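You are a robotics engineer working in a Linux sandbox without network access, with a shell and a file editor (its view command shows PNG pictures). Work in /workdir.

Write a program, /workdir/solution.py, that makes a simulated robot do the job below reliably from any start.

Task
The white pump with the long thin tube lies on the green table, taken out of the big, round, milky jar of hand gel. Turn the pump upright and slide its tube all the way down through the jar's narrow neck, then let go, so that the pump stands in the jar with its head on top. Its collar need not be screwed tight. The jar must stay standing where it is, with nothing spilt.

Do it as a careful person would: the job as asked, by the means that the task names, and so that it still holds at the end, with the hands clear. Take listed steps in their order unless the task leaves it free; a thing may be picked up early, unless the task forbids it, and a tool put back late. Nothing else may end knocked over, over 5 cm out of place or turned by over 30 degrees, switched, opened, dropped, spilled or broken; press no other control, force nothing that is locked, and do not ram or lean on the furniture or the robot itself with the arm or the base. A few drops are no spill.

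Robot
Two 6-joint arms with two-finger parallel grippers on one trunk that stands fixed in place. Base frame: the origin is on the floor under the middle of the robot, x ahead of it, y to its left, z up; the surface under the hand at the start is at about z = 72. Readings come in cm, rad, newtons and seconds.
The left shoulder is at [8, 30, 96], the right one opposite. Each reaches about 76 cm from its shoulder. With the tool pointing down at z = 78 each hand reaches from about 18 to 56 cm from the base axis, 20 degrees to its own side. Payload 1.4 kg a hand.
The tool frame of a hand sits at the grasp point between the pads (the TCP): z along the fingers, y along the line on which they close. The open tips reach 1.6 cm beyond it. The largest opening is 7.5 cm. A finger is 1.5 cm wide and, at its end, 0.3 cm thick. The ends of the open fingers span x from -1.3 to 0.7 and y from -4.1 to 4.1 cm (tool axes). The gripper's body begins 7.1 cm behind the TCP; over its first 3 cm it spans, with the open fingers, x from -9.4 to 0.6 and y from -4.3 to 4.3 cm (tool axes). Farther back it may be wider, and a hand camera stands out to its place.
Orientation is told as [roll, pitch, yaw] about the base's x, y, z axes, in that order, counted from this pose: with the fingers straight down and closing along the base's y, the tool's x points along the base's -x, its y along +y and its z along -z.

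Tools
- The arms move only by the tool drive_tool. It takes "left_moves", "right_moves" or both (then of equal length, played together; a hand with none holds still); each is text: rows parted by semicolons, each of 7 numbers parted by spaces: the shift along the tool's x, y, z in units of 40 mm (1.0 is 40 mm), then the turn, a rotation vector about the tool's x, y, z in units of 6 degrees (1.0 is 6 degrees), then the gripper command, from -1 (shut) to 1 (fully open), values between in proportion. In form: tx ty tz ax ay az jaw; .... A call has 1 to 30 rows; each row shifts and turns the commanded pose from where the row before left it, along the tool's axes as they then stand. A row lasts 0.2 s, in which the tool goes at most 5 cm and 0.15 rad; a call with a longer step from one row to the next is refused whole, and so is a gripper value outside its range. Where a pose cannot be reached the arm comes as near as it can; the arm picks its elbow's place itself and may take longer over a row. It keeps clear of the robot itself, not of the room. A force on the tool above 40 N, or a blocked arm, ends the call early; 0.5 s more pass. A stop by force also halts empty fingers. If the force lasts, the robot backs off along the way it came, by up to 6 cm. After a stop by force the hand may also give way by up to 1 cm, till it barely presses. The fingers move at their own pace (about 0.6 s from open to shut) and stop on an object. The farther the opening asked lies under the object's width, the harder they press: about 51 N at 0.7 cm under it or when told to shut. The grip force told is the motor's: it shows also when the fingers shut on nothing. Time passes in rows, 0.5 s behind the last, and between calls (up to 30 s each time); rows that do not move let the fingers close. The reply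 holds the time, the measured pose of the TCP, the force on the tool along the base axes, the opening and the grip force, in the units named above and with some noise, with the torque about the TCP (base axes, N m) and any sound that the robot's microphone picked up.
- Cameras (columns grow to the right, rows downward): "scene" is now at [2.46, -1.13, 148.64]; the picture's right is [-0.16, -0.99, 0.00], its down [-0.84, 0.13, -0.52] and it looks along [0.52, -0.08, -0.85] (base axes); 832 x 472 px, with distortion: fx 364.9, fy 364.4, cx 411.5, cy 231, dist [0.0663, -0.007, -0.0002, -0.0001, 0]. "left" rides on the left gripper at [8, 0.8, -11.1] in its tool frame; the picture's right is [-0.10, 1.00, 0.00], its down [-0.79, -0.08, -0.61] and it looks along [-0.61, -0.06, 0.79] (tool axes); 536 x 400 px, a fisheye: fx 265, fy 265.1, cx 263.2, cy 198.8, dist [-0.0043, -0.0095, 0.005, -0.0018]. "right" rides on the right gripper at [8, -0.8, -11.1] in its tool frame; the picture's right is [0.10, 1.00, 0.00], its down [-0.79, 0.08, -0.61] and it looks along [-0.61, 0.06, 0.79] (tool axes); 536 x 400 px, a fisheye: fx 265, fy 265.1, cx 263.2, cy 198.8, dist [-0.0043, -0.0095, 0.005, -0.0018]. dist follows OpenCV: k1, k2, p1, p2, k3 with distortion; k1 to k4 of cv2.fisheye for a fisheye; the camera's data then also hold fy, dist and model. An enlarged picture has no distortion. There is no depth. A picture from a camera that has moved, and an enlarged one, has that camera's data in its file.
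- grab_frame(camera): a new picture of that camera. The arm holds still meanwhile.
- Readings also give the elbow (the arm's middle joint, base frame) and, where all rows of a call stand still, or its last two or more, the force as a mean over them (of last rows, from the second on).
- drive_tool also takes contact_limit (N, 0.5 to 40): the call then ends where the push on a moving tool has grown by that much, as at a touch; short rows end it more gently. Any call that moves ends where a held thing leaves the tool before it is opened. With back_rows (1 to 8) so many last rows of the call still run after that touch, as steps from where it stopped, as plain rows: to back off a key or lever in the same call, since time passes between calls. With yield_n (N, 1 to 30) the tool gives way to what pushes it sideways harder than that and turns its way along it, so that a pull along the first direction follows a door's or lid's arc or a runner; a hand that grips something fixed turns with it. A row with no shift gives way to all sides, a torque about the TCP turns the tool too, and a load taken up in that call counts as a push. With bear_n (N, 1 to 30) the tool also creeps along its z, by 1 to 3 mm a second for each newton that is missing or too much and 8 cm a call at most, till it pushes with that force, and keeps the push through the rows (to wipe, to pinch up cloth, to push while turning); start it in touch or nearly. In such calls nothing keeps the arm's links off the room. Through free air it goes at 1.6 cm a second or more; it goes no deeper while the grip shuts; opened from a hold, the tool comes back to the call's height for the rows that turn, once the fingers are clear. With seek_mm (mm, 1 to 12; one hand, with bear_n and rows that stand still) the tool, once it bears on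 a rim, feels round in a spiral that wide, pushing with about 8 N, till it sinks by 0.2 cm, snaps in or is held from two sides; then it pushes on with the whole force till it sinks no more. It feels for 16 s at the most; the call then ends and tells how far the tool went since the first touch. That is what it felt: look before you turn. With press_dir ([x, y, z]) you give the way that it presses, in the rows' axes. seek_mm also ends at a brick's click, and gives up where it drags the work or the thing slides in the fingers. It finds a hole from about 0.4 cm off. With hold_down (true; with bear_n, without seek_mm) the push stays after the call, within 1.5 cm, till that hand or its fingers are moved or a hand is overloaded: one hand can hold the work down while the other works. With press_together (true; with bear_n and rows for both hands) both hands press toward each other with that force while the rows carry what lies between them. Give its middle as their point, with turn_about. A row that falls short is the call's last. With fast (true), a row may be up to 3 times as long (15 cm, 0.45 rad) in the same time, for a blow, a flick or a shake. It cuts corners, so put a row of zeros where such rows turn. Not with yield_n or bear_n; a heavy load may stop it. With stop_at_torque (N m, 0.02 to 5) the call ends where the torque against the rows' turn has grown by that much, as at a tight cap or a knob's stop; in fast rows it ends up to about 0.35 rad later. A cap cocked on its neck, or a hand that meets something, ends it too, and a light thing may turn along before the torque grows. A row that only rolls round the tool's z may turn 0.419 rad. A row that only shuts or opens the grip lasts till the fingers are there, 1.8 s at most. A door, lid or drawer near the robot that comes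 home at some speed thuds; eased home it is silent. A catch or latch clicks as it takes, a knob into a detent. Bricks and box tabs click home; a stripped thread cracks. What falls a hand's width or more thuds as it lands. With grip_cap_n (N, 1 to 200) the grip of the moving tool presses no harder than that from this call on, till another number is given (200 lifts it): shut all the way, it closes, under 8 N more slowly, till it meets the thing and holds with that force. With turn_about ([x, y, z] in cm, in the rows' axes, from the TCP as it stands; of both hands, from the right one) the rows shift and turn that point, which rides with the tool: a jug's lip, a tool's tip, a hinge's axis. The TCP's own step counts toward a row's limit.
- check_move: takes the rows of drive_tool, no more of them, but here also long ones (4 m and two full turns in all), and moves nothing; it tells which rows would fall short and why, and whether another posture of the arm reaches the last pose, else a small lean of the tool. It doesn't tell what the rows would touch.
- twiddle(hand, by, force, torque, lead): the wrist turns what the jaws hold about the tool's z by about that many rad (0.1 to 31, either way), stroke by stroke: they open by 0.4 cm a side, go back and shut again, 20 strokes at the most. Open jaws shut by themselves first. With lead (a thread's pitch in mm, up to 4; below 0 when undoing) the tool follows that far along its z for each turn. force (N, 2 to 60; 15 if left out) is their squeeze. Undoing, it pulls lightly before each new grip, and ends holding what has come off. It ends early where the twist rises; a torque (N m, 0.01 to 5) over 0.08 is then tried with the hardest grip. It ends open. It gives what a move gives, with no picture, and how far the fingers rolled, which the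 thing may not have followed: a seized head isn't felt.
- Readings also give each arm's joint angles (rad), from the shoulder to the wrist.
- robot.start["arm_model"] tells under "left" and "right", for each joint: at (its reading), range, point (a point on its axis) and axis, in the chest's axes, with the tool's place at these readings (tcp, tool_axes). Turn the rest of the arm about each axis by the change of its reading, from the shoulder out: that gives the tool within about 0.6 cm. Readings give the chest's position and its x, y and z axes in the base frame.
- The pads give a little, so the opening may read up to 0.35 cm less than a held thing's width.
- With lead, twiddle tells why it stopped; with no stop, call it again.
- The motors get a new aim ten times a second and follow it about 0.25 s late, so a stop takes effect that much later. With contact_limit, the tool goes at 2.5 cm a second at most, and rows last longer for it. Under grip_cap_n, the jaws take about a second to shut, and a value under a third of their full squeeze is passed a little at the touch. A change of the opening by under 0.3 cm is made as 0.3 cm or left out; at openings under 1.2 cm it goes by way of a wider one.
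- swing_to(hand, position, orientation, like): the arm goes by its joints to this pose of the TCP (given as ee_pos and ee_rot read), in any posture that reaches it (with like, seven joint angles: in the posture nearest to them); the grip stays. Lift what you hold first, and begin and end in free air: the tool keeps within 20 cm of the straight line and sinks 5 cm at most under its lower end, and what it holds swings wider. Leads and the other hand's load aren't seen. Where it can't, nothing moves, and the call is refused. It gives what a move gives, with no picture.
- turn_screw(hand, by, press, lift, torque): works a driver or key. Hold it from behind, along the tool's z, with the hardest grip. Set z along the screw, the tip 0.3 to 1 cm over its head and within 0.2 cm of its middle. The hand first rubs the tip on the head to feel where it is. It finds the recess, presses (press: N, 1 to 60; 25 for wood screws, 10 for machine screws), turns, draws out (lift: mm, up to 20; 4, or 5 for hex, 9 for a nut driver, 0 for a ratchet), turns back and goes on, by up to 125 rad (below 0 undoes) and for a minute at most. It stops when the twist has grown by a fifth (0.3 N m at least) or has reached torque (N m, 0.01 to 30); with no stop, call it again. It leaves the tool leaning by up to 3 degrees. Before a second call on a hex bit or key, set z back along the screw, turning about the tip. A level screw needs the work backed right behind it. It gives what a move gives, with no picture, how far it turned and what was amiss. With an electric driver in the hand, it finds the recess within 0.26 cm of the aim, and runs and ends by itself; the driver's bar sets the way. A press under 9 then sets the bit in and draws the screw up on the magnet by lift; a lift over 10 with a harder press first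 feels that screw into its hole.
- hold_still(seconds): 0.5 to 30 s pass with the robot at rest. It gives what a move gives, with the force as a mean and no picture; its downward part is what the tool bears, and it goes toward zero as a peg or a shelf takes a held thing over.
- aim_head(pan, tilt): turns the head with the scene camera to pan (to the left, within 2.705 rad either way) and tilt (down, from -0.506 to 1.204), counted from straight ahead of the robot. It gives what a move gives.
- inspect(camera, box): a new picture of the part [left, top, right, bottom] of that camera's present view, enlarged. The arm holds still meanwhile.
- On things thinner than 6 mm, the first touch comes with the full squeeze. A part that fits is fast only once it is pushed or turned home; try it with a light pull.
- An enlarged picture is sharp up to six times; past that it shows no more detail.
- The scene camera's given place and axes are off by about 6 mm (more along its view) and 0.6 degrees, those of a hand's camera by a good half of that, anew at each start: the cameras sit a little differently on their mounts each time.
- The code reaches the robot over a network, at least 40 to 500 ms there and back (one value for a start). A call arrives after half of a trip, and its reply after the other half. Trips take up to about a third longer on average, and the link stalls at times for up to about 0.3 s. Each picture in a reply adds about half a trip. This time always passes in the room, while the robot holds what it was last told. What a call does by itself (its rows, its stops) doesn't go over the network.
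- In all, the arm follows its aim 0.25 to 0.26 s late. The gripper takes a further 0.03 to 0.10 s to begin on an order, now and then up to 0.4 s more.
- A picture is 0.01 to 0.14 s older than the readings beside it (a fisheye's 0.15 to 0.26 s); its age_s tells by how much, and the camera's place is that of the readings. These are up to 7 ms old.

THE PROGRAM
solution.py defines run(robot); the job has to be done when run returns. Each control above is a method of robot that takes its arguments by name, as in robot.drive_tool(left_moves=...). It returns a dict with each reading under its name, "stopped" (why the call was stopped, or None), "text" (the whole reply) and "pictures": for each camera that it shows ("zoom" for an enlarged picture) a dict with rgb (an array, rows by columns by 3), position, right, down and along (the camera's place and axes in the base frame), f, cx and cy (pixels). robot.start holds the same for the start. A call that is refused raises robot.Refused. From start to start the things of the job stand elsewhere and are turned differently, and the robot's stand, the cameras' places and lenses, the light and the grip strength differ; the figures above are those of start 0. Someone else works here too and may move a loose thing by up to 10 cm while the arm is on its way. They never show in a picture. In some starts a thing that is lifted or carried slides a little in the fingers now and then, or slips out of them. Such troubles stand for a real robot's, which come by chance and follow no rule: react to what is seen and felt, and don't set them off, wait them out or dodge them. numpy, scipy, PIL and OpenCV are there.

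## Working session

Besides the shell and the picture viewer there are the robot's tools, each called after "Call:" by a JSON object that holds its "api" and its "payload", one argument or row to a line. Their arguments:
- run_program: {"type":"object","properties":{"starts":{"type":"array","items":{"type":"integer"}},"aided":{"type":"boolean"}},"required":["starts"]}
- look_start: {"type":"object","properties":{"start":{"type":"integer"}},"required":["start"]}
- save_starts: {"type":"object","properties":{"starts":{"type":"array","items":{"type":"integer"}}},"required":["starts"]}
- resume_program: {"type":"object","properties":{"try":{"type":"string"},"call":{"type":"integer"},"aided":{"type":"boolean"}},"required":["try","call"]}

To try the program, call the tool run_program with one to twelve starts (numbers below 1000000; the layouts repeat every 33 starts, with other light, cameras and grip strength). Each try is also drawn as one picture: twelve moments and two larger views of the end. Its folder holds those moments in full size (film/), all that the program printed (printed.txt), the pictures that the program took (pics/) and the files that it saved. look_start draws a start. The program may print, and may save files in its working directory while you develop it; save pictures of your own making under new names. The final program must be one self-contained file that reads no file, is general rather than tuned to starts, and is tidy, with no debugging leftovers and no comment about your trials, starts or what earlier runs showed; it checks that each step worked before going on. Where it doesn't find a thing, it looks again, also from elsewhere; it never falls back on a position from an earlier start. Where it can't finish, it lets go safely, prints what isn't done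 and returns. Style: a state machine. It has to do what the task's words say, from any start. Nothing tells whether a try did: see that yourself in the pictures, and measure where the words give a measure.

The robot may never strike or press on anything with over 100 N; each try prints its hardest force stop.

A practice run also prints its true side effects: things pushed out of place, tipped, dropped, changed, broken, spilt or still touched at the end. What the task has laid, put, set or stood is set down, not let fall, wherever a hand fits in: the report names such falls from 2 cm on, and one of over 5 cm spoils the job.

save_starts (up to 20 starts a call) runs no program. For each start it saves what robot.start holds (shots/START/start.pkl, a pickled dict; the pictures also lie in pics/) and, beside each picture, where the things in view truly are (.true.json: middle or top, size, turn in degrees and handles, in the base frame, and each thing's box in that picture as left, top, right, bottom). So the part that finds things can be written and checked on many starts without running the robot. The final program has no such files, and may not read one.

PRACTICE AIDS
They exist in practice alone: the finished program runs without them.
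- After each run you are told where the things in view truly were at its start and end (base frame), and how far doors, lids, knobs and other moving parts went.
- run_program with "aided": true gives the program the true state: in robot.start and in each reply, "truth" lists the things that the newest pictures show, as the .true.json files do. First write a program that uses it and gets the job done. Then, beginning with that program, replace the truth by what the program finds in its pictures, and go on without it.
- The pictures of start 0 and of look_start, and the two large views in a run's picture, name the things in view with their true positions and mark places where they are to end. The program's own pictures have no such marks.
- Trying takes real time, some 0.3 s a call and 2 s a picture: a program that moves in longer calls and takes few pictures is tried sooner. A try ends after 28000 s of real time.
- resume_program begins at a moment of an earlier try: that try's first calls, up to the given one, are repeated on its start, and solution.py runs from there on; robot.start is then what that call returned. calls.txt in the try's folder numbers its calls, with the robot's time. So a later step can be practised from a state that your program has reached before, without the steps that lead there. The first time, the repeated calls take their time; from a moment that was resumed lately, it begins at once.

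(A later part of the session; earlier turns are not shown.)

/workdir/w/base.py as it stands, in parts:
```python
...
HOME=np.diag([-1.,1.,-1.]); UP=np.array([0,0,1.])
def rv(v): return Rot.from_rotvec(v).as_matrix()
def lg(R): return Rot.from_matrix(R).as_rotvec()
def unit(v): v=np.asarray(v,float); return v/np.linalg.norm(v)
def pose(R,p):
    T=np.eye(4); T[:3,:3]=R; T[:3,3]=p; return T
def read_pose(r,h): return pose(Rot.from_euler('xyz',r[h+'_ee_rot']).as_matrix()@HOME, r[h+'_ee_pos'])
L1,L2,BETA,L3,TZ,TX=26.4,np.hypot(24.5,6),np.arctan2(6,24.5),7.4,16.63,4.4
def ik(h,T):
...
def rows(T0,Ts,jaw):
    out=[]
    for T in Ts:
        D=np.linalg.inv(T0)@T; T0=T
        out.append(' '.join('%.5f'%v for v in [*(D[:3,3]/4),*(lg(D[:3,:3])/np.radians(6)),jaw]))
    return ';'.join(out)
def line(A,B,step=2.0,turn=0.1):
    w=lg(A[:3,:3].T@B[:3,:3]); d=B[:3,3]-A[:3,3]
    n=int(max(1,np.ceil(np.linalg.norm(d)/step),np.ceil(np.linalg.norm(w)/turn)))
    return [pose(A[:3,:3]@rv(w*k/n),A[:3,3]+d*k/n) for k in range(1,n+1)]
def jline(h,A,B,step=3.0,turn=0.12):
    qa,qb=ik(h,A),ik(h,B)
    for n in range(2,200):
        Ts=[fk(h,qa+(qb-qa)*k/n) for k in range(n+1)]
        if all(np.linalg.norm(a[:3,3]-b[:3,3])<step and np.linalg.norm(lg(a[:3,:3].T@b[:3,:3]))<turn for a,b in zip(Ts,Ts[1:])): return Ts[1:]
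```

```bash
cd /workdir; cat > w/plan1.py <<'E'
import sys,json; sys.path.insert(0,'w')
from base import *
LO=np.array([-2.5,-1.536,0.035,-1.536,-1.536,-2.06]); HI=np.array([2.5,2.06,3.05,1.536,1.536,2.06])
def margin(h,T):
    q=ik(h,T)
    if q is None: return -9
    m=np.minimum(q-LO,HI-q); m[2]=min(q[2]-BETA,m[2])   # elbow bend
    return m.min()
def side(az,down):
    return rv([0,0,az])@rv([0,-np.pi/2+down,0])@HOME
for s in range(33):
    T={x['name']:x for x in json.load(open(f'shots/{s}/pics/000_scene.true.json'))['things']}
    j=np.array(T['hand gel pump jar']['centre']); sp=np.array(T['spray bottle']['centre'])
    out=[]
    for down in (0,10,20,30,40):
        ok=[az for az in range(-60,121,5) if all(margin('right',pose(side(np.radians(az),np.radians(down)),[j[0],j[1],z]))>0.25 for z in (91,100,112.5))]
        out.append((down,(min(ok),max(ok)) if ok else None))
    d=sp-j
    print(s,j[:2],'spray dist %.0f az %.0f'%(np.hypot(*d[:2]),np.degrees(np.arctan2(-d[1],-d[0]))),out)
E
python3 w/plan1.py
```

```text
0 [50.3 -5.2] spray dist 21 az 27 [(0, (-25, 80)), (10, (-30, 85)), (20, (-30, 85)), (30, (-20, 80)), (40, (-5, 65))]
1 [ 74.  -11.6] spray dist 42 az 4 [(0, (-10, 40)), (10, None), (20, None), (30, None), (40, None)]
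2 [57.9 -1.8] spray dist 31 az 18 [(0, (-25, 85)), (10, (-25, 80)), (20, (-10, 70)), (30, (10, 45)), (40, None)]
3 [ 55.6 -18.2] spray dist 28 az -14 [(0, (-40, 65)), (10, (-45, 70)), (20, (-45, 70)), (30, (-35, 60)), (40, (-20, 45))]
4 [ 63.2 -12.2] spray dist 35 az -1 [(0, (-40, 75)), (10, (-35, 70)), (20, (-20, 55)), (30, (10, 25)), (40, None)]
5 [59.8 -8.1] spray dist 25 az 7 [(0, (-35, 75)), (10, (-35, 80)), (20, (-20, 65)), (30, (0, 45)), (40, None)]
6 [43.5 -1.6] spray dist 18 az 33 [(0, (-15, 90)), (10, (-20, 95)), (20, (-20, 95)), (30, (-15, 90)), (40, (-5, 80))]
7 [ 66.3 -10. ] spray dist 38 az 2 [(0, (-35, 75)), (10, (-25, 60)), (20, (-5, 40)), (30, None), (40, None)]
8 [56.1 -8.6] spray dist 21 az 7 [(0, (-30, 75)), (10, (-35, 80)), (20, (-30, 75)), (30, (-15, 60)), (40, (15, 30))]
9 [62.1 -2. ] spray dist 35 az 15 [(0, (-30, 85)), (10, (-15, 70)), (20, (0, 50)), (30, None), (40, None)]
10 [68.2 -8.6] spray dist 40 az 4 [(0, (-25, 65)), (10, (-15, 50)), (20, None), (30, None), (40, None)]
11 [ 65.8 -14.8] spray dist 38 az -5 [(0, (-40, 70)), (10, (-35, 60)), (20, (-15, 45)), (30, None), (40, None)]
12 [53.3 -9.5] spray dist 25 az 4 [(0, (-30, 75)), (10, (-35, 80)), (20, (-35, 80)), (30, (-25, 70)), (40, (-5, 55))]
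13 [ 53.  -13.5] spray dist 25 az -5 [(0, (-35, 70)), (10, (-35, 75)), (20, (-40, 80)), (30, (-30, 70)), (40, (-15, 55))]
14 [ 65.6 -20.2] spray dist 34 az -9 [(0, (-45, 65)), (10, (-40, 60)), (20, (-25, 45)), (30, None), (40, None)]
15 [ 69.8 -14.2] spray dist 38 az 1 [(0, (-30, 60)), (10, (-20, 45)), (20, None), (30, None), (40, None)]
16 [60.5 -6.3] spray dist 18 az 66 [(0, (-30, 80)), (10, (-30, 75)), (20, (-15, 65)), (30, (10, 40)), (40, None)]
17 [58.1 -9. ] spray dist 30 az 4 [(0, (-35, 75)), (10, (-35, 80)), (20, (-25, 70)), (30, (-10, 55)), (40, None)]
18 [ 63.7 -10.4] spray dist 24 az 31 [(0, (-35, 75)), (10, (-30, 70)), (20, (-15, 55)), (30, None), (40, None)]
19 [49.1 -2.8] spray dist 21 az 35 [(0, (-20, 85)), (10, (-25, 90)), (20, (-25, 90)), (30, (-15, 80)), (40, (0, 65))]
20 [ 71.3 -11.3] spray dist 43 az -0 [(0, (-20, 55)), (10, (-5, 35)), (20, None), (30, None), (40, None)]
21 [ 46.2 -11.4] spray dist 18 az -0 [(0, None), (10, (-30, 80)), (20, (-35, 85)), (30, (-30, 80)), (40, (-20, 70))]
22 [42.6 -3.2] spray dist 16 az 30 [(0, None), (10, (-20, 90)), (20, (-25, 95)), (30, (-15, 90)), (40, (-5, 80))]
23 [44.  -2.4] spray dist 18 az 30 [(0, (-15, 85)), (10, (-20, 90)), (20, (-25, 95)), (30, (-15, 90)), (40, (-5, 75))]
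24 [61.9 -8.8] spray dist 34 az 4 [(0, (-35, 75)), (10, (-30, 75)), (20, (-15, 60)), (30, (10, 30)), (40, None)]
25 [54.2 -6.2] spray dist 26 az 11 [(0, (-30, 80)), (10, (-30, 85)), (20, (-25, 80)), (30, (-15, 65)), (40, (10, 40))]
26 [ 58.2 -18.7] spray dist 31 az -14 [(0, (-40, 65)), (10, (-45, 70)), (20, (-40, 65)), (30, (-30, 55)), (40, (-5, 30))]
27 [66.1 -9.3] spray dist 38 az 3 [(0, (-35, 75)), (10, (-20, 60)), (20, (0, 40)), (30, None), (40, None)]
28 [64.1 -0.5] spray dist 39 az 57 [(0, (-20, 75)), (10, (-10, 60)), (20, (20, 35)), (30, None), (40, None)]
29 [52.7 -4.7] spray dist 19 az 21 [(0, (-25, 80)), (10, (-30, 85)), (20, (-25, 85)), (30, (-15, 70)), (40, (10, 50))]
30 [ 69.9 -19.9] spray dist 38 az -8 [(0, (-40, 60)), (10, (-30, 45)), (20, (-5, 20)), (30, None), (40, None)]
31 [63.9 -2.6] spray dist 34 az 21 [(0, (-25, 80)), (10, (-15, 65)), (20, (10, 45)), (30, None), (40, None)]
32 [65.7 -6.2] spray dist 38 az 8 [(0, (-30, 75)), (10, (-15, 60)), (20, (5, 40)), (30, None), (40, None)]
```

```bash
cd /workdir; cat > w/e2.py <<'E'
LO=np.array([-2.5,-1.536,0.035,-1.536,-1.536,-2.06]); HI=np.array([2.5,2.06,3.05,1.536,1.536,2.06])
def margin(h,T):
    q=ik(h,T)
    if q is None: return -9
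    m=np.minimum(q-LO,HI-q); m[2]=min(q[2]-BETA,m[2])
    return m.min()
def side(az,down): return rv([0,0,np.radians(az)])@rv([0,-np.pi/2+np.radians(down),0])@HOME
def sh(T,d): T=T.copy(); T[:3,3]+=d; return T
def proj(c,p):
    d=np.array(p)-c['position']; x,y,z=d@c['right'],d@c['down'],d@c['along']
    if c.get('model')=='fisheye':
        r=np.hypot(x,y); t=np.arctan2(r,z); return c['cx']+c['f']*t*x/r,c['cy']+c['f']*t*y/r
    return c['cx']+c['f']*x/z, c['cy']+c['f']*y/z
class X:
    def __init__(s,robot): s.r=robot; s.last=robot.start; s.jaw={'left':1,'right':1}; s.log=[]; s.truth={}; s.upd(robot.start)
    def upd(s,r):
        for t in r.get('truth',[]): s.truth[t['name']]=t
    def P(s,h): return read_pose(s.last,h)
    def play(s,h,Ts,**k):
        T0=s.P(h)
        for i in range(0,len(Ts),30):
            s.last=s.r.drive_tool(**{h+'_moves':rows(T0,Ts[i:i+30],s.jaw[h])},**k); T0=Ts[i:i+30][-1]
            if s.last['stopped']: print('STOP',s.last['stopped']); break
        extra=[l for l in s.last['text'].split('\n') if ':' not in l[:22] and 'joints allow' not in l]
        M=s.P(h); print(h,s.last['time_s'],M[:3,3],'err',M[:3,3]-Ts[-1][:3,3],np.degrees(lg(M[:3,:3]@Ts[-1][:3,:3].T)),'F',s.last[h+'_contact_force'],'gap',s.last[h+'_finger_gap'],s.last[h+'_grasp_force'],extra)
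    def lin(s,h,T,step=2.0,**k): s.play(h,line(s.P(h),T,step),**k)
    def jnt(s,h,T): s.play(h,jline(h,s.P(h),T)); s.lin(h,T)
    def grip(s,h,j,**k): s.jaw[h]=j; s.play(h,[s.P(h)]*4,**k)
    def shot(s,tag,cam,p=None,half=None):
        r=s.r.grab_frame(camera=cam); c=r['pictures'][cam]; s.upd(r); s.log.append((tag,cam,c,r.get('truth'),{k:v for k,v in s.last.items() if k!='pictures'}))
        if p is not None:
            u,v=proj(c,p); H,W=c['rgb'].shape[:2]; hw=half*W/H
            r=s.r.inspect(camera=cam,box=[int(max(0,u-hw)),int(max(0,v-half)),int(min(W,u+hw)),int(min(H,v+half))])
            s.log.append((tag+'_z',cam,r['pictures']['zoom'],r.get('truth'),s.log[-1][4]))
        pickle.dump(s.log,open('log.pkl','wb'))
    def pump(s):
        c=np.array(s.truth['pump collar']['centre']); a=unit(np.array(s.truth['hand gel spout']['pivot'])-c)
        return c+9.7*a,a
def run(robot):
    x=X(robot)
    for h in ('left','right'): x.lin(h,sh(x.P(h),[0,0,9]))
    x.jnt('left',pose(side(0,50),[40,38,108])); x.jnt('right',pose(side(0,50),[40,-38,108]))
    robot.aim_head(pan=0,tilt=0.85); x.shot('survey','scene')
    top,a=x.pump(); jar=np.array(x.truth['hand gel pump jar']['centre'])
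    hh=unit(np.cross(UP,a)); v=np.cross(a,hh); best=None
    for lean in range(-10,41,5):
        for spin in range(-30,31,5):
            R=rv(a*np.radians(spin))@np.array([-a,hh,-v]).T@rv([0,-np.radians(lean),0])
            G=pose(R,top-10*a); m=min(margin('left',G),margin('left',sh(G,-9*R[:,2])),margin('left',sh(G,[0,0,8])),0.45)
            sc=m-0.002*abs(lean)-0.003*abs(spin)
            if best is None or sc>best[0]: best=(sc,lean,spin,G)
    print(best); _,lean,spin,G=best
    pre=sh(G,-9*G[:3,2])
    x.jnt('left',sh(pre,[0,0,12])); x.lin('left',pre); x.shot('pre','left'); x.shot('pre','scene',top-8*a,60)
    x.lin('left',G,1.0); x.lin('left',G); x.shot('at','left')
    x.grip('left',-1); x.shot('grip','left'); x.shot('grip','scene',top-8*a,60)
    x.lin('left',sh(x.P('left'),[0,0,8])); x.lin('left',sh(x.P('left'),[-4,6,14]))
    C=np.array([54,0,113.])
    x.jnt('left',pose(side(-60,-lean),C-[0,0,9]))
    robot.aim_head(pan=0,tilt=0.75); x.shot('held','left'); x.shot('held','scene',C-[0,0,6],90)
    top,a=x.pump(); print('pump',top,a,'expected',x.P('left')[:3,3]+[0,0,10])
    down=20
    G=pose(side(55,down),top-1.0*a); pre=sh(G,-7*G[:3,2])
    x.jnt('right',pre); x.shot('hpre','right'); x.shot('hpre','scene',C-[0,0,6],90)
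    x.lin('right',G,1.0); x.lin('right',G); x.shot('hat','right'); x.shot('hat','scene',C,45)
    x.grip('right',-1); x.grip('left',1)
    x.lin('left',sh(x.P('left'),-8*x.P('left')[:3,2]))
    x.shot('rheld','right'); x.shot('rheld','scene',C-[0,0,6],90)
    top,a=x.pump(); print('pump',top,a,'tcp',x.P('right')[:3,3])
    neck=np.array([jar[0],jar[1],91.7])
    d=unit([jar[0]-20,jar[1]-35,0]); az=np.degrees(np.arctan2(d[1],d[0]))
    x.jnt('left',pose(side(az,45),neck-20*d+[0,0,16]))
    x.jnt('right',pose(side(65,down),neck+[0,0,20.5]))
    def servo(z,n=2):
        for i in range(n):
            x.shot('sv','scene'); x.log.pop(); top,a=x.pump(); P=x.P('right'); print(' pump',top-neck,a,'tip',top-19.4*a-neck)
            Rr=rv(np.cross(a,UP)); x.lin('right',pose(Rr@P[:3,:3],neck+[0,0,z]+Rr@(P[:3,3]-top)),1.0)
    servo(21.5)
    x.shot('above','scene',neck+[0,0,6],100); x.shot('above','left',neck+[0,0,3],110); x.shot('above','right')
    for z in (14,7,4):
        x.lin('right',sh(x.P('right'),[0,0,-3]),1.0); servo(z)
        x.shot(f'z{z}','scene',neck,45); x.shot(f'z{z}','left',neck,60); x.shot(f'z{z}','right')
    servo(3)
    for i in range(8):
        x.lin('right',sh(x.P('right'),[0,0,-.5]),1.0); x.shot('sv','scene'); x.log.pop(); top,a=x.pump(); print(' pump',top-neck,a,x.truth['hand gel pump jar']['centre'])
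    x.shot('seat','scene',neck,45); x.shot('seat','left',neck,60); x.shot('seat','right')
    x.grip('right',1); x.lin('right',sh(x.P('right'),-8*x.P('right')[:3,2]))
    x.shot('end','scene',neck,45); x.shot('end','left',neck,60); x.shot('end','right',neck,80)
    top,a=x.pump(); print(' pump',top-neck,a)
E
cat w/base.py w/e2.py > solution.py
```

```text
(no output)
```

Call:
{"api": "run_program", "payload": {
  "starts": [0],
  "aided": true
}}

```text
start 0: the program ran to its end; ended at 86 s after 121 calls; force stops 0; side effects: none; picture: runs/005_start0/film.png
truly, at the start (base frame, cm): pump collar middle [63.6, 8.1, 75.9], turned 77.0 degrees; hand gel pump jar middle [50.3, -5.2, 81.8], turned 22.0 degrees; measuring jug middle [43.8, -36.8, 79.2], turned -105.0 degrees; spray bottle trigger middle [34.4, -17.4, 94.5], turned to -0.0 degrees (shut 0.0, open 20.0); spray bottle middle [31.8, -14.8, 85.5], turned 135.0 degrees; funnel middle [24.0, -46.7, 76.4], turned 165.0 degrees; sixth empty oval bottle press disc middle [46.0, -55.9, 88.2], turned to 0.0 degrees (shut 0.0, open 22.0); white cap middle [46.0, -55.9, 86.8], turned 65.0 degrees; empty oval bottle middle [46.0, -55.9, 79.7], turned 65.0 degrees; empty oval bottle middle [38.9, -62.9, 79.7], turned 58.0 degrees; fourth empty oval bottle press disc middle [52.0, -61.9, 88.2], turned to 0.0 degrees (shut 0.0, open 22.0); white cap middle [52.0, -61.9, 86.8], turned 51.0 degrees; empty oval bottle middle [52.0, -61.9, 79.7], turned 51.0 degrees; kitchen scale middle [70.0, -47.4, 72.9], turned 45.0 degrees; hand gel spout middle [72.7, 18.6, 72.8], turned to -0.0 degrees (shut -180.0, open 180.0); empty oval bottle middle [44.9, -68.9, 79.7], turned 44.0 degrees
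truly, at the end (base frame, cm): pump collar middle [50.4, -5.2, 82.9], turned 147.0 degrees; hand gel pump jar middle [50.4, -5.2, 81.8], turned 22.0 degrees; hand gel pump middle [50.4, -5.2, 96.2], slid to -0.0 (shut 0.0, open 2.5); hand gel spout middle [52.9, -1.3, 96.4], turned to -0.0 degrees (shut -180.0, open 180.0); spray bottle trigger middle [34.5, -17.9, 94.5], turned to -0.0 degrees (shut 0.0, open 20.0); spray bottle middle [32.0, -15.0, 85.5], turned 131.0 degrees; measuring jug middle [43.8, -36.8, 79.2], turned -105.0 degrees; blue ink pad middle [77.2, 7.6, 72.6], turned 133.0 degrees; rubber stamp middle [84.9, -2.8, 75.9], turned 45.0 degrees
truly, parts that move: spray bottle trigger turns from 0 (shut) to 20 (open) degrees: -0 at the start, -0 to -0 on the way, -0 at the end; sixth empty oval bottle press disc turns from 0 (shut) to 22 (open) degrees: 0 at the start, 0 to 0 on the way, 0 at the end; fourth empty oval bottle press disc turns from 0 (shut) to 22 (open) degrees: 0 at the start, 0 to 0 on the way, 0 at the end; hand gel spout turns from -180 (shut) to 180 (open) degrees: -0 at the start, -0 to -0 on the way, -0 at the end; second empty oval bottle press disc turns from 0 (shut) to 22 (open) degrees: -0 at the start, -0 to -0 on the way, -0 at the end; hand gel pump slides from 0 (shut) to 25 (open) mm: -0 at the start, -0 to -0 on the way, -0 at the end; fifth empty oval bottle press disc turns from 0 (shut) to 22 (open) degrees: -0 at the start, -0 to -0 on the way, -0 at the end
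79 51.2 []
 pump [ 0.1  -0.07  3.9 ] [ 0.   -0.01  1.  ] tip [  0.1    0.07 -15.5 ]
right 69.5 [50.64 -5.02 93.76] err [-0.03 -0.08 -0.34] [-0.07  0.4  -0.06] F [1.4, 0.5, -0.1] gap 4.79 51.0 []
 pump [-0.03 -0.03  3.6 ] [0.01 0.01 1.  ] tip [ -0.17  -0.17 -15.8 ]
right 71.4 [50.73 -4.9  93.66] err [0.05 0.08 0.5 ] [ 0.05 -0.76 -0.11] F [0.3, -1.3, 1.8] gap 4.79 50.7 []
 pump [-0.04  0.03  3.6 ] [-0.01 -0.01  1.  ] tip [  0.24   0.17 -15.8 ]
right 72.4 [50.61 -5.   92.73] err [-0.14 -0.06 -0.32] [-0.04  0.44  0.04] F [-2.1, -0.5, 0.5] gap 4.79 50.4 []
right 73.2 [50.65 -4.96 92.41] err [0.04 0.04 0.18] [ 0.    0.05 -0.07] F [1.9, 0.8, 0.7] gap 4.79 50.6 []
 pump [-0.06  0.    2.3 ] [0.01 0.   1.  ] [50.3, -5.2, 81.8]
right 74.2 [50.76 -4.96 91.83] err [ 0.11  0.   -0.08] [0.01 0.1  0.16] F [-1.4, -0.9, 3.4] gap 4.79 50.6 []
 pump [0.04 0.07 1.8 ] [0.01 0.01 1.  ] [50.3, -5.2, 81.8]
right 75.2 [50.83 -4.97 91.38] err [ 0.07 -0.01  0.05] [-0.01 -0.12 -0.1 ] F [1.0, 1.0, 2.6] gap 4.79 51.0 []
 pump [0.07 0.1  1.3 ] [0.01 0.   1.  ] [50.3, -5.2, 81.8]
right 76.2 [50.86 -4.92 91.32] err [0.03 0.05 0.44] [ 0.1  -0.25  0.04] F [0.1, -1.1, 3.8] gap 4.79 50.9 ['the right forearm leant on something, up to 7 N']
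 pump [0.17 0.1  1.3 ] [0.01 0.   1.  ] [50.3, -5.2, 81.8]
right 77.3 [50.87 -4.92 91.31] err [0.01 0.   0.49] [0. 0. 0.] F [-0.4, -2.2, 7.1] gap 4.79 51.3 ['the right forearm leant on something, up to 8 N']
 pump [0.17 0.1  1.3 ] [0.01 0.   1.  ] [50.3, -5.2, 81.8]
right 78.2 [50.86 -4.88 91.3 ] err [-0.01  0.04  0.49] [0. 0. 0.] F [-1.4, -3.0, 9.4] gap 4.79 50.8 ['the right forearm leant on something, up to 12 N']
 pump [0.17 0.1  1.3 ] [0.01 0.   1.  ] [50.3, -5.2, 81.8]
right 79.3 [50.94 -4.93 91.35] err [ 0.08 -0.05  0.55] [ 0.1  -0.24  0.04] F [-2.5, -1.9, 10.6] gap 4.79 51.0 ['the right forearm leant on something, up to 20 N']
 pump [0.2  0.03 1.4 ] [ 0.   -0.01  1.  ] [50.3, -5.2, 81.8]
right 80.3 [50.94 -4.93 91.33] err [0.   0.   0.48] [ 0.    0.02 -0.06] F [-4.2, -3.7, 12.7] gap 4.79 50.3 ['the right forearm leant on something, up to 20 N']
 pump [0.2  0.03 1.4 ] [ 0.   -0.01  1.  ] [50.3, -5.2, 81.8]
right 83.0 [51.86 -4.65 92.91] err [0.92 0.28 1.58] [ 1.56 -4.68  0.06] F [-2.9, -1.3, 12.4] gap 7.49 0.0 ['the right forearm leant on something, up to 22 N']
right 84.6 [ 47.45 -11.49  90.39] err [-0.78  0.08 -4.22] [-1.64  5.16 -0.3 ] F [2.9, 2.3, -3.2] gap 7.49 0.0 ['the right forearm leant on something, up to 18 N']
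 pump [0.1 0.  0.9] [0. 0. 1.]
```

```bash
cd /workdir; head -52 runs/005_start0/printed.txt | cut -c1-200 | grep -v "^ *\["
```

```text
left 1.6 [39.05 29.79 96.95] err [-0.3  -0.1  -0.81] [ 0.01  0.97 -0.23] F [5.4, 0.5, -0.9] gap 7.49 0.0 []
right 3.2 [ 39.47 -30.06  96.84] err [-0.13 -0.19 -0.73] [-0.    0.8  -0.11] F [-1.1, 0.3, -3.4] gap 7.49 0.1 []
left 5.2 [ 40.16  37.96 108.71] err [ 0.16 -0.04  0.71] [ 0.18 -0.11  0.49] F [-0.1, -1.7, -0.1] gap 7.49 0.1 []
left 6.0 [ 39.97  37.99 107.89] err [-0.03 -0.01 -0.11] [-0.13  0.06  0.06] F [4.4, -0.1, 3.0] gap 7.49 0.0 []
right 8.2 [ 40.06 -37.78 108.6 ] err [0.06 0.22 0.6 ] [-0.18 -0.39 -0.15] F [-0.6, 0.3, -2.2] gap 7.49 0.1 []
right 8.9 [ 39.92 -38.01 107.83] err [-0.08 -0.01 -0.17] [ 0.    0.01 -0.11] F [3.5, -0.4, 3.5] gap 7.49 0.1 []
(0.315, 30, -25, array([[-0.7 , -0.51,  0.49, 63.34],
left 14.0 [58.59  9.37 96.36] err [-0.31  0.15  0.68] [-0.08 -0.67 -0.88] F [-7.7, 3.2, -2.1] gap 7.49 0.0 []
left 14.8 [58.99  9.19 95.71] err [ 0.09 -0.03  0.03] [-0.14 -0.27  0.1 ] F [-6.4, 3.3, -1.1] gap 7.49 0.1 []
left 16.8 [58.96  9.21 84.39] err [ 0.06 -0.01  0.71] [-0.34 -0.54  0.06] F [-6.2, 2.0, 1.4] gap 7.49 0.0 []
left 19.9 [63.35  7.79 75.53] err [ 0.01 -0.16 -0.42] [0.19 0.34 0.19] F [-12.0, 3.5, 1.7] gap 7.49 0.0 []
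left 20.6 [63.34  7.99 75.65] err [-0.    0.04 -0.3 ] [0.19 0.5  0.11] F [5.5, -1.2, -1.8] gap 7.49 0.1 []
left 22.6 [63.31  7.95 75.61] err [-0.03 -0.04 -0.04] [ 0.   -0.   -0.11] F [1.1, -1.1, 1.0] gap 0.49 51.2 []
left 24.5 [62.7   8.2  81.54] err [-0.61  0.25 -2.07] [0.61 1.86 0.05] F [-2.3, -0.4, -3.4] gap 0.49 51.2 []
left 26.7 [58.63 14.2  95.68] err [-0.07  0.    0.14] [-0.12 -0.11  0.12] F [6.6, -1.2, -1.3] gap 0.49 50.7 []
left 30.8 [ 57.61   0.24 104.46] err [3.61 0.24 0.46] [0.24 9.07 1.76] F [1.9, 0.0, 0.8] gap 0.49 51.1 ['left hand out of reach, approached as far as the arm can: row 17 (row 17: joint 4 at its end (1
left 31.6 [ 57.35   0.15 104.01] err [3.35 0.15 0.01] [1.08 9.09 1.7 ] F [5.0, -0.7, -1.7] gap 0.49 51.1 ['left hand out of reach, approached as far as the arm can: row 1 (row 1: joint 4 at its end (1
pump [ 57.53  -0.04 115.49] [ 0.15 -0.01  0.99] expected [ 57.35   0.15 114.01]
right 36.6 [ 53.27  -5.7  117.  ] err [-0.34 -0.28  0.1 ] [-0.07  0.27 -0.54] F [-8.1, -2.5, -6.1] gap 7.49 0.1 []
right 37.4 [ 53.57  -5.46 117.13] err [-0.04 -0.04  0.23] [ 0.24 -0.38 -0.19] F [-3.0, -1.9, -1.8] gap 7.49 0.1 []
right 40.2 [ 57.47   0.23 114.99] err [0.09 0.26 0.49] [ 0.14 -0.86  1.03] F [2.7, -0.5, 1.2] gap 7.49 0.1 []
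right 41.1 [ 57.52   0.07 114.6 ] err [0.14 0.1  0.1 ] [0.05 0.04 0.17] F [9.3, 3.8, 6.3] gap 7.49 0.1 []
right 43.2 [ 57.76  -0.07 113.98] err [ 0.24 -0.14 -0.62] [-0.46  0.25 -0.56] F [-1.6, -0.7, 0.9] gap 4.79 51.3 []
left 45.0 [ 57.26   0.04 103.94] err [0.01 0.01 0.  ] [0. 0. 0.] F [1.2, -0.8, 0.8] gap 7.49 0.1 []
left 45.9 [ 57.25   0.09 103.88] err [ 4.2  -5.92  3.21] [-0.03  0.09  0.09] F [4.3, -1.3, -0.8] gap 7.49 0.2 ['left hand out of reach, approached as far as the arm can: row 1 (row 1: joint 4 at its e
pump [ 57.44  -0.14 115.49] [ 0.15 -0.01  0.99] tcp [ 57.76  -0.07 113.98]
left 50.6 [ 37.94  11.14 107.15] err [-0.32  0.37 -0.55] [-0.41 -0.66  0.11] F [2.2, 0.2, 0.7] gap 7.49 0.1 []
left 51.5 [ 38.03  10.87 108.27] err [-0.23  0.1   0.57] [ 0.02 -1.04 -0.07] F [-5.3, 2.2, -5.2] gap 7.49 0.0 []
right 52.9 [ 50.16  -5.07 111.85] err [-0.14  0.13 -0.35] [-0.11  1.53 -0.03] F [8.1, 2.1, 4.1] gap 4.79 51.2 []
right 53.7 [ 50.23  -5.14 111.99] err [-0.07  0.06 -0.21] [-0.23  0.42  0.15] F [4.2, 1.6, 1.3] gap 4.79 50.5 []
 pump [-0.47  0.14 21.69] [0.15 0.01 0.99] tip [-3.33 -0.14  2.51]
right 54.9 [ 50.69  -5.18 111.95] err [-0.21  0.08  0.08] [ 0.41 -0.08  0.34] F [5.7, 1.0, 2.1] gap 4.79 50.9 []
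 pump [-0.2  0.1 21.8] [0. 0. 1.] tip [-0.2  0.1  2.4]
right 55.9 [ 50.87  -5.32 111.99] err [-0.02 -0.04  0.34] [ 0.05 -0.42 -0.17] F [3.3, 1.9, 2.6] gap 4.79 51.4 []
right 57.9 [ 50.94  -5.35 109.08] err [ 0.07 -0.03  0.09] [ 0.   -0.28  0.04] F [5.6, 1.9, 2.6] gap 4.79 50.9 []
 pump [-0.04 -0.1  18.9 ] [-0.01  0.    1.  ] tip [ 0.24 -0.1  -0.5 ]
right 59.7 [ 51.04  -5.35 104.57] err [ 0.08 -0.1   0.4 ] [-0.   -0.78 -0.07] F [0.0, 0.7, 2.9] gap 4.79 50.3 []
 pump [ 0.16 -0.17 14.5 ] [-0.01 -0.01  1.  ] tip [ 0.44 -0.03 -4.9 ]
right 60.7 [ 51.02  -5.3  103.95] err [ 0.16 -0.11 -0.11] [ 0.2  -0.14 -0.05] F [-3.7, -0.9, 0.3] gap 4.79 50.9 []
right 62.8 [ 50.93  -5.26 101.09] err [-0.09  0.04  0.14] [-0.05  0.17  0.09] F [3.4, 0.4, 2.1] gap 4.79 50.7 []
 pump [ 0.1  -0.13 10.9 ] [0.   0.01 1.  ] tip [ 0.1  -0.27 -8.5 ]
right 64.4 [50.85 -5.16 97.08] err [ 0.02 -0.04 -0.11] [-0.14 -0.01 -0.11] F [2.3, 0.0, 1.0] gap 4.79 50.9 []
 pump [ 0.1 -0.1  7. ] [0. 0. 1.] tip [  0.1  -0.1 -12.4]
right 65.4 [50.75 -5.01 97.09] err [0.   0.05 0.01] [0.12 0.08 0.16] F [1.2, -0.1, 1.8] gap 4.79 50.7 []
right 67.5 [50.87 -4.98 94.23] err [0.12 0.03 0.14] [-0.11  0.01 -0.06] F [0.9, -0.9, 1.3] gap 4.79 50.9 []
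 pump [0.1 0.  4.2] [0. 0. 1.] tip [  0.1   0.  -15.2]
right 68.5 [50.77 -5.   94.  ] err [ 0.   -0.02 -0.03] [ 0.11 -0.01  0.06] F [0.3, -0.8, 2.4] gap 4.79 51.2 []
 pump [ 0.1  -0.07  3.9 ] [ 0.   -0.01  1.  ] tip [  0.1    0.07 -15.5 ]
right 69.5 [50.64 -5.02 93.76] err [-0.03 -0.08 -0.34] [-0.07  0.4  -0.06] F [1.4, 0.5, -0.1] gap 4.79 51.0 []
```

View /workdir/runs/005_start0/film.png

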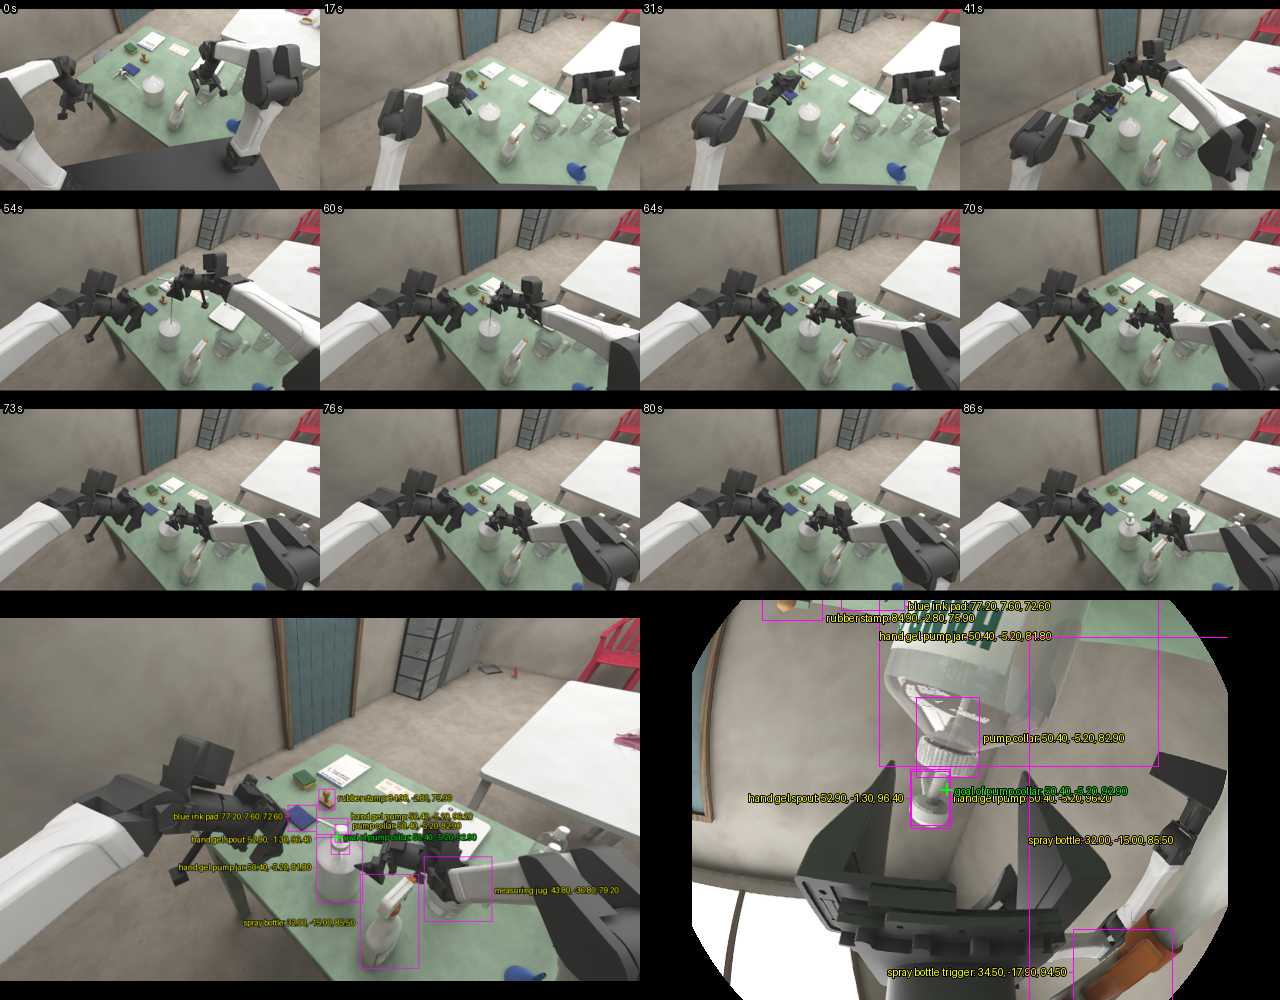

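```bash
cd /workdir; cat > w/sheet.py <<'E'
import pickle,sys,numpy as np,cv2
def sheet(ims,cols,w,h,out):
    rows=(len(ims)+cols-1)//cols; S=np.zeros((rows*h,cols*w,3),np.uint8)
    for i,(t,im) in enumerate(ims):
        k=min(w/im.shape[1],h/im.shape[0]); im=cv2.resize(np.ascontiguousarray(im),None,fx=k,fy=k,interpolation=cv2.INTER_AREA)[:h,:w].copy()
        cv2.putText(im,t,(4,16),0,0.55,(255,0,0),2)
        S[i//cols*h:i//cols*h+im.shape[0],i%cols*w:i%cols*w+im.shape[1]]=im
    cv2.imwrite(out,S[...,::-1])
if __name__=='__main__':
    L=pickle.load(open(sys.argv[1],'rb'))
    if len(sys.argv)==2: print([(i,l[0],l[1]) for i,l in enumerate(L)])
    else: sheet([(f'{i} {L[i][0]} {L[i][1]}',L[i][2]['rgb']) for i in map(int,sys.argv[5:])],int(sys.argv[2]),int(sys.argv[3]),int(sys.argv[4]),'w/sheet.png')
E
python3 w/sheet.py runs/005_start0/log.pkl; ls runs/005_start0/film; python3 -c "
from PIL import Image
im=Image.open('runs/005_start0/film.png').crop((850,730,1200,850)).resize((1050,360),Image.LANCZOS); im.save('w/crop.png')"
```

```text
[(0, 'survey', 'scene'), (1, 'pre', 'left'), (2, 'pre', 'scene'), (3, 'pre_z', 'scene'), (4, 'at', 'left'), (5, 'grip', 'left'), (6, 'grip', 'scene'), (7, 'grip_z', 'scene'), (8, 'held', 'left'), (9, 'held', 'scene'), (10, 'held_z', 'scene'), (11, 'hpre', 'right'), (12, 'hpre', 'scene'), (13, 'hpre_z', 'scene'), (14, 'hat', 'right'), (15, 'hat', 'scene'), (16, 'hat_z', 'scene'), (17, 'rheld', 'right'), (18, 'rheld', 'scene'), (19, 'rheld_z', 'scene'), (20, 'above', 'scene'), (21, 'above_z', 'scene'), (22, 'above', 'left'), (23, 'above_z', 'left'), (24, 'above', 'right'), (25, 'z14', 'scene'), (26, 'z14_z', 'scene'), (27, 'z14', 'left'), (28, 'z14_z', 'left'), (29, 'z14', 'right'), (30, 'z7', 'scene'), (31, 'z7_z', 'scene'), (32, 'z7',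 'left'), (33, 'z7_z', 'left'), (34, 'z7', 'right'), (35, 'z4', 'scene'), (36, 'z4_z', 'scene'), (37, 'z4', 'left'), (38, 'z4_z', 'left'), (39, 'z4', 'right'), (40, 'seat', 'scene'), (41, 'seat_z', 'scene'), (42, 'seat', 'left'), (43, 'seat_z', 'left'), (44, 'seat', 'right'), (45, 'end', 'scene'), (46, 'end_z', 'scene'), (47, 'end', 'left'), (48, 'end_z', 'left'), (49, 'end', 'right'), (50, 'end_z', 'right')]
00_0s.png
01_17s.png
02_31s.png
03_41s.png
04_54s.png
05_60s.png
06_64s.png
07_70s.png
08_73s.png
09_76s.png
10_80s.png
11_86s.png
```

View /workdir/w/crop.png

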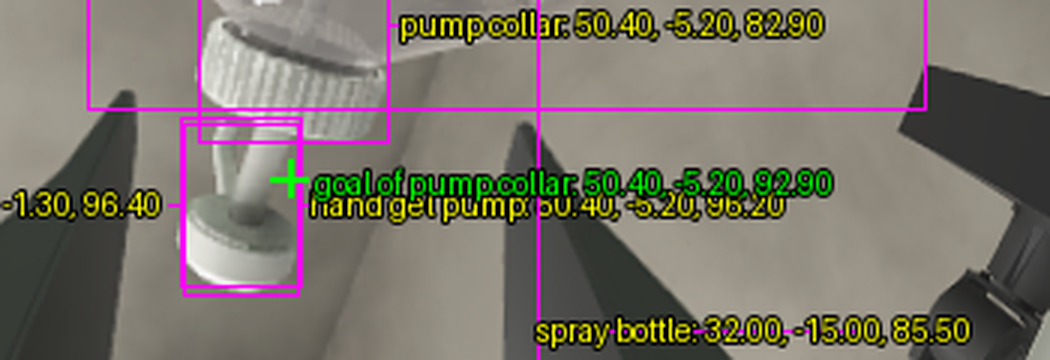

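```bash
cd /workdir; python3 w/sheet.py runs/005_start0/log.pkl 3 536 400 1 4 8 11 14 17 22 29 34 39 44 49
```

```text
(no output)
```

View /workdir/w/sheet.png

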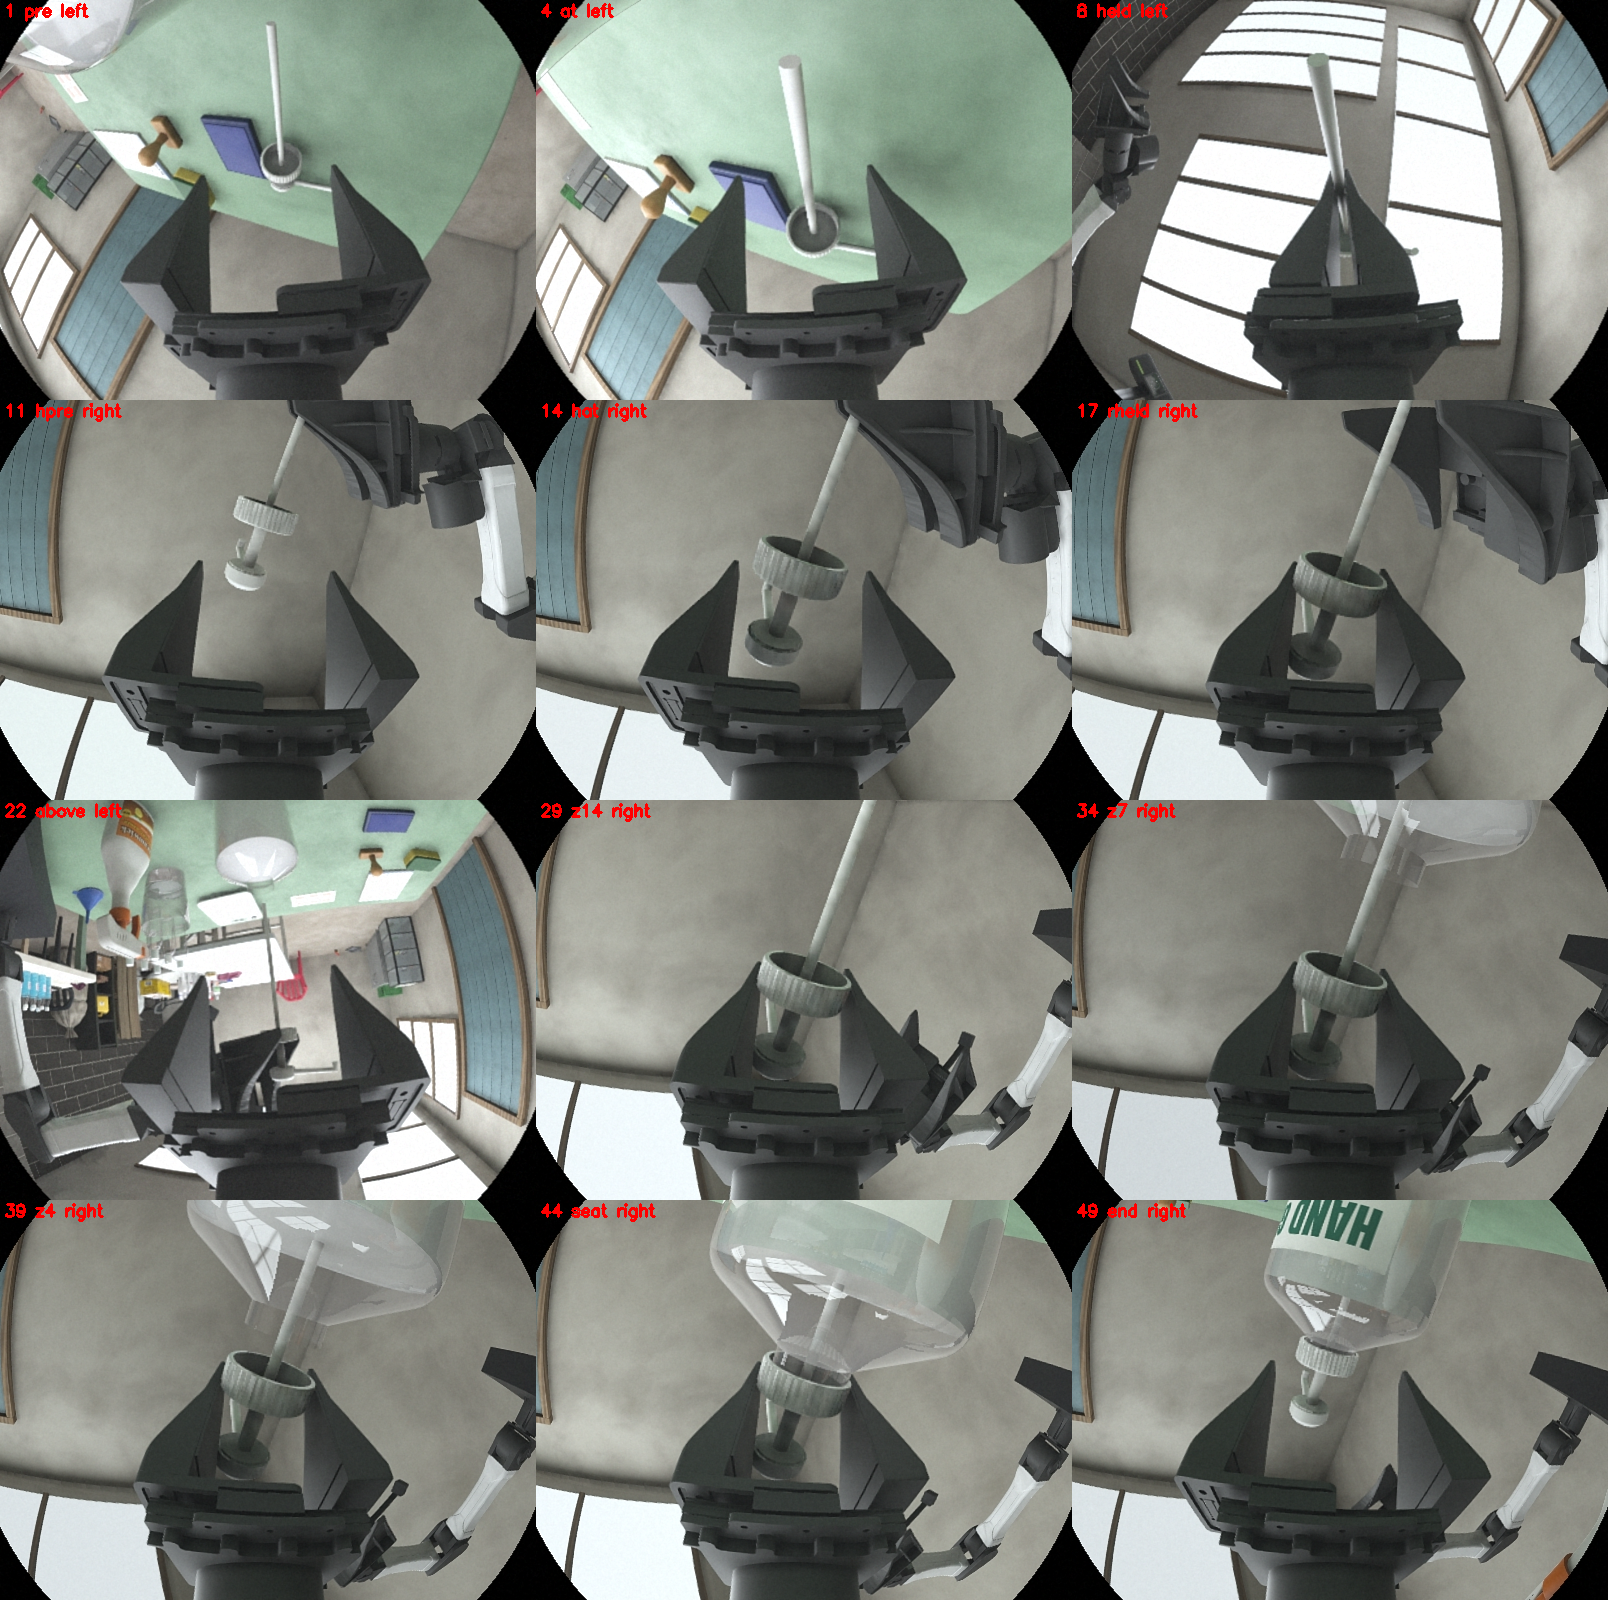

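```bash
cd /workdir; python3 w/sheet.py runs/005_start0/log.pkl 2 832 474 13 21 36 41 23 38
```

```text
(no output)
```

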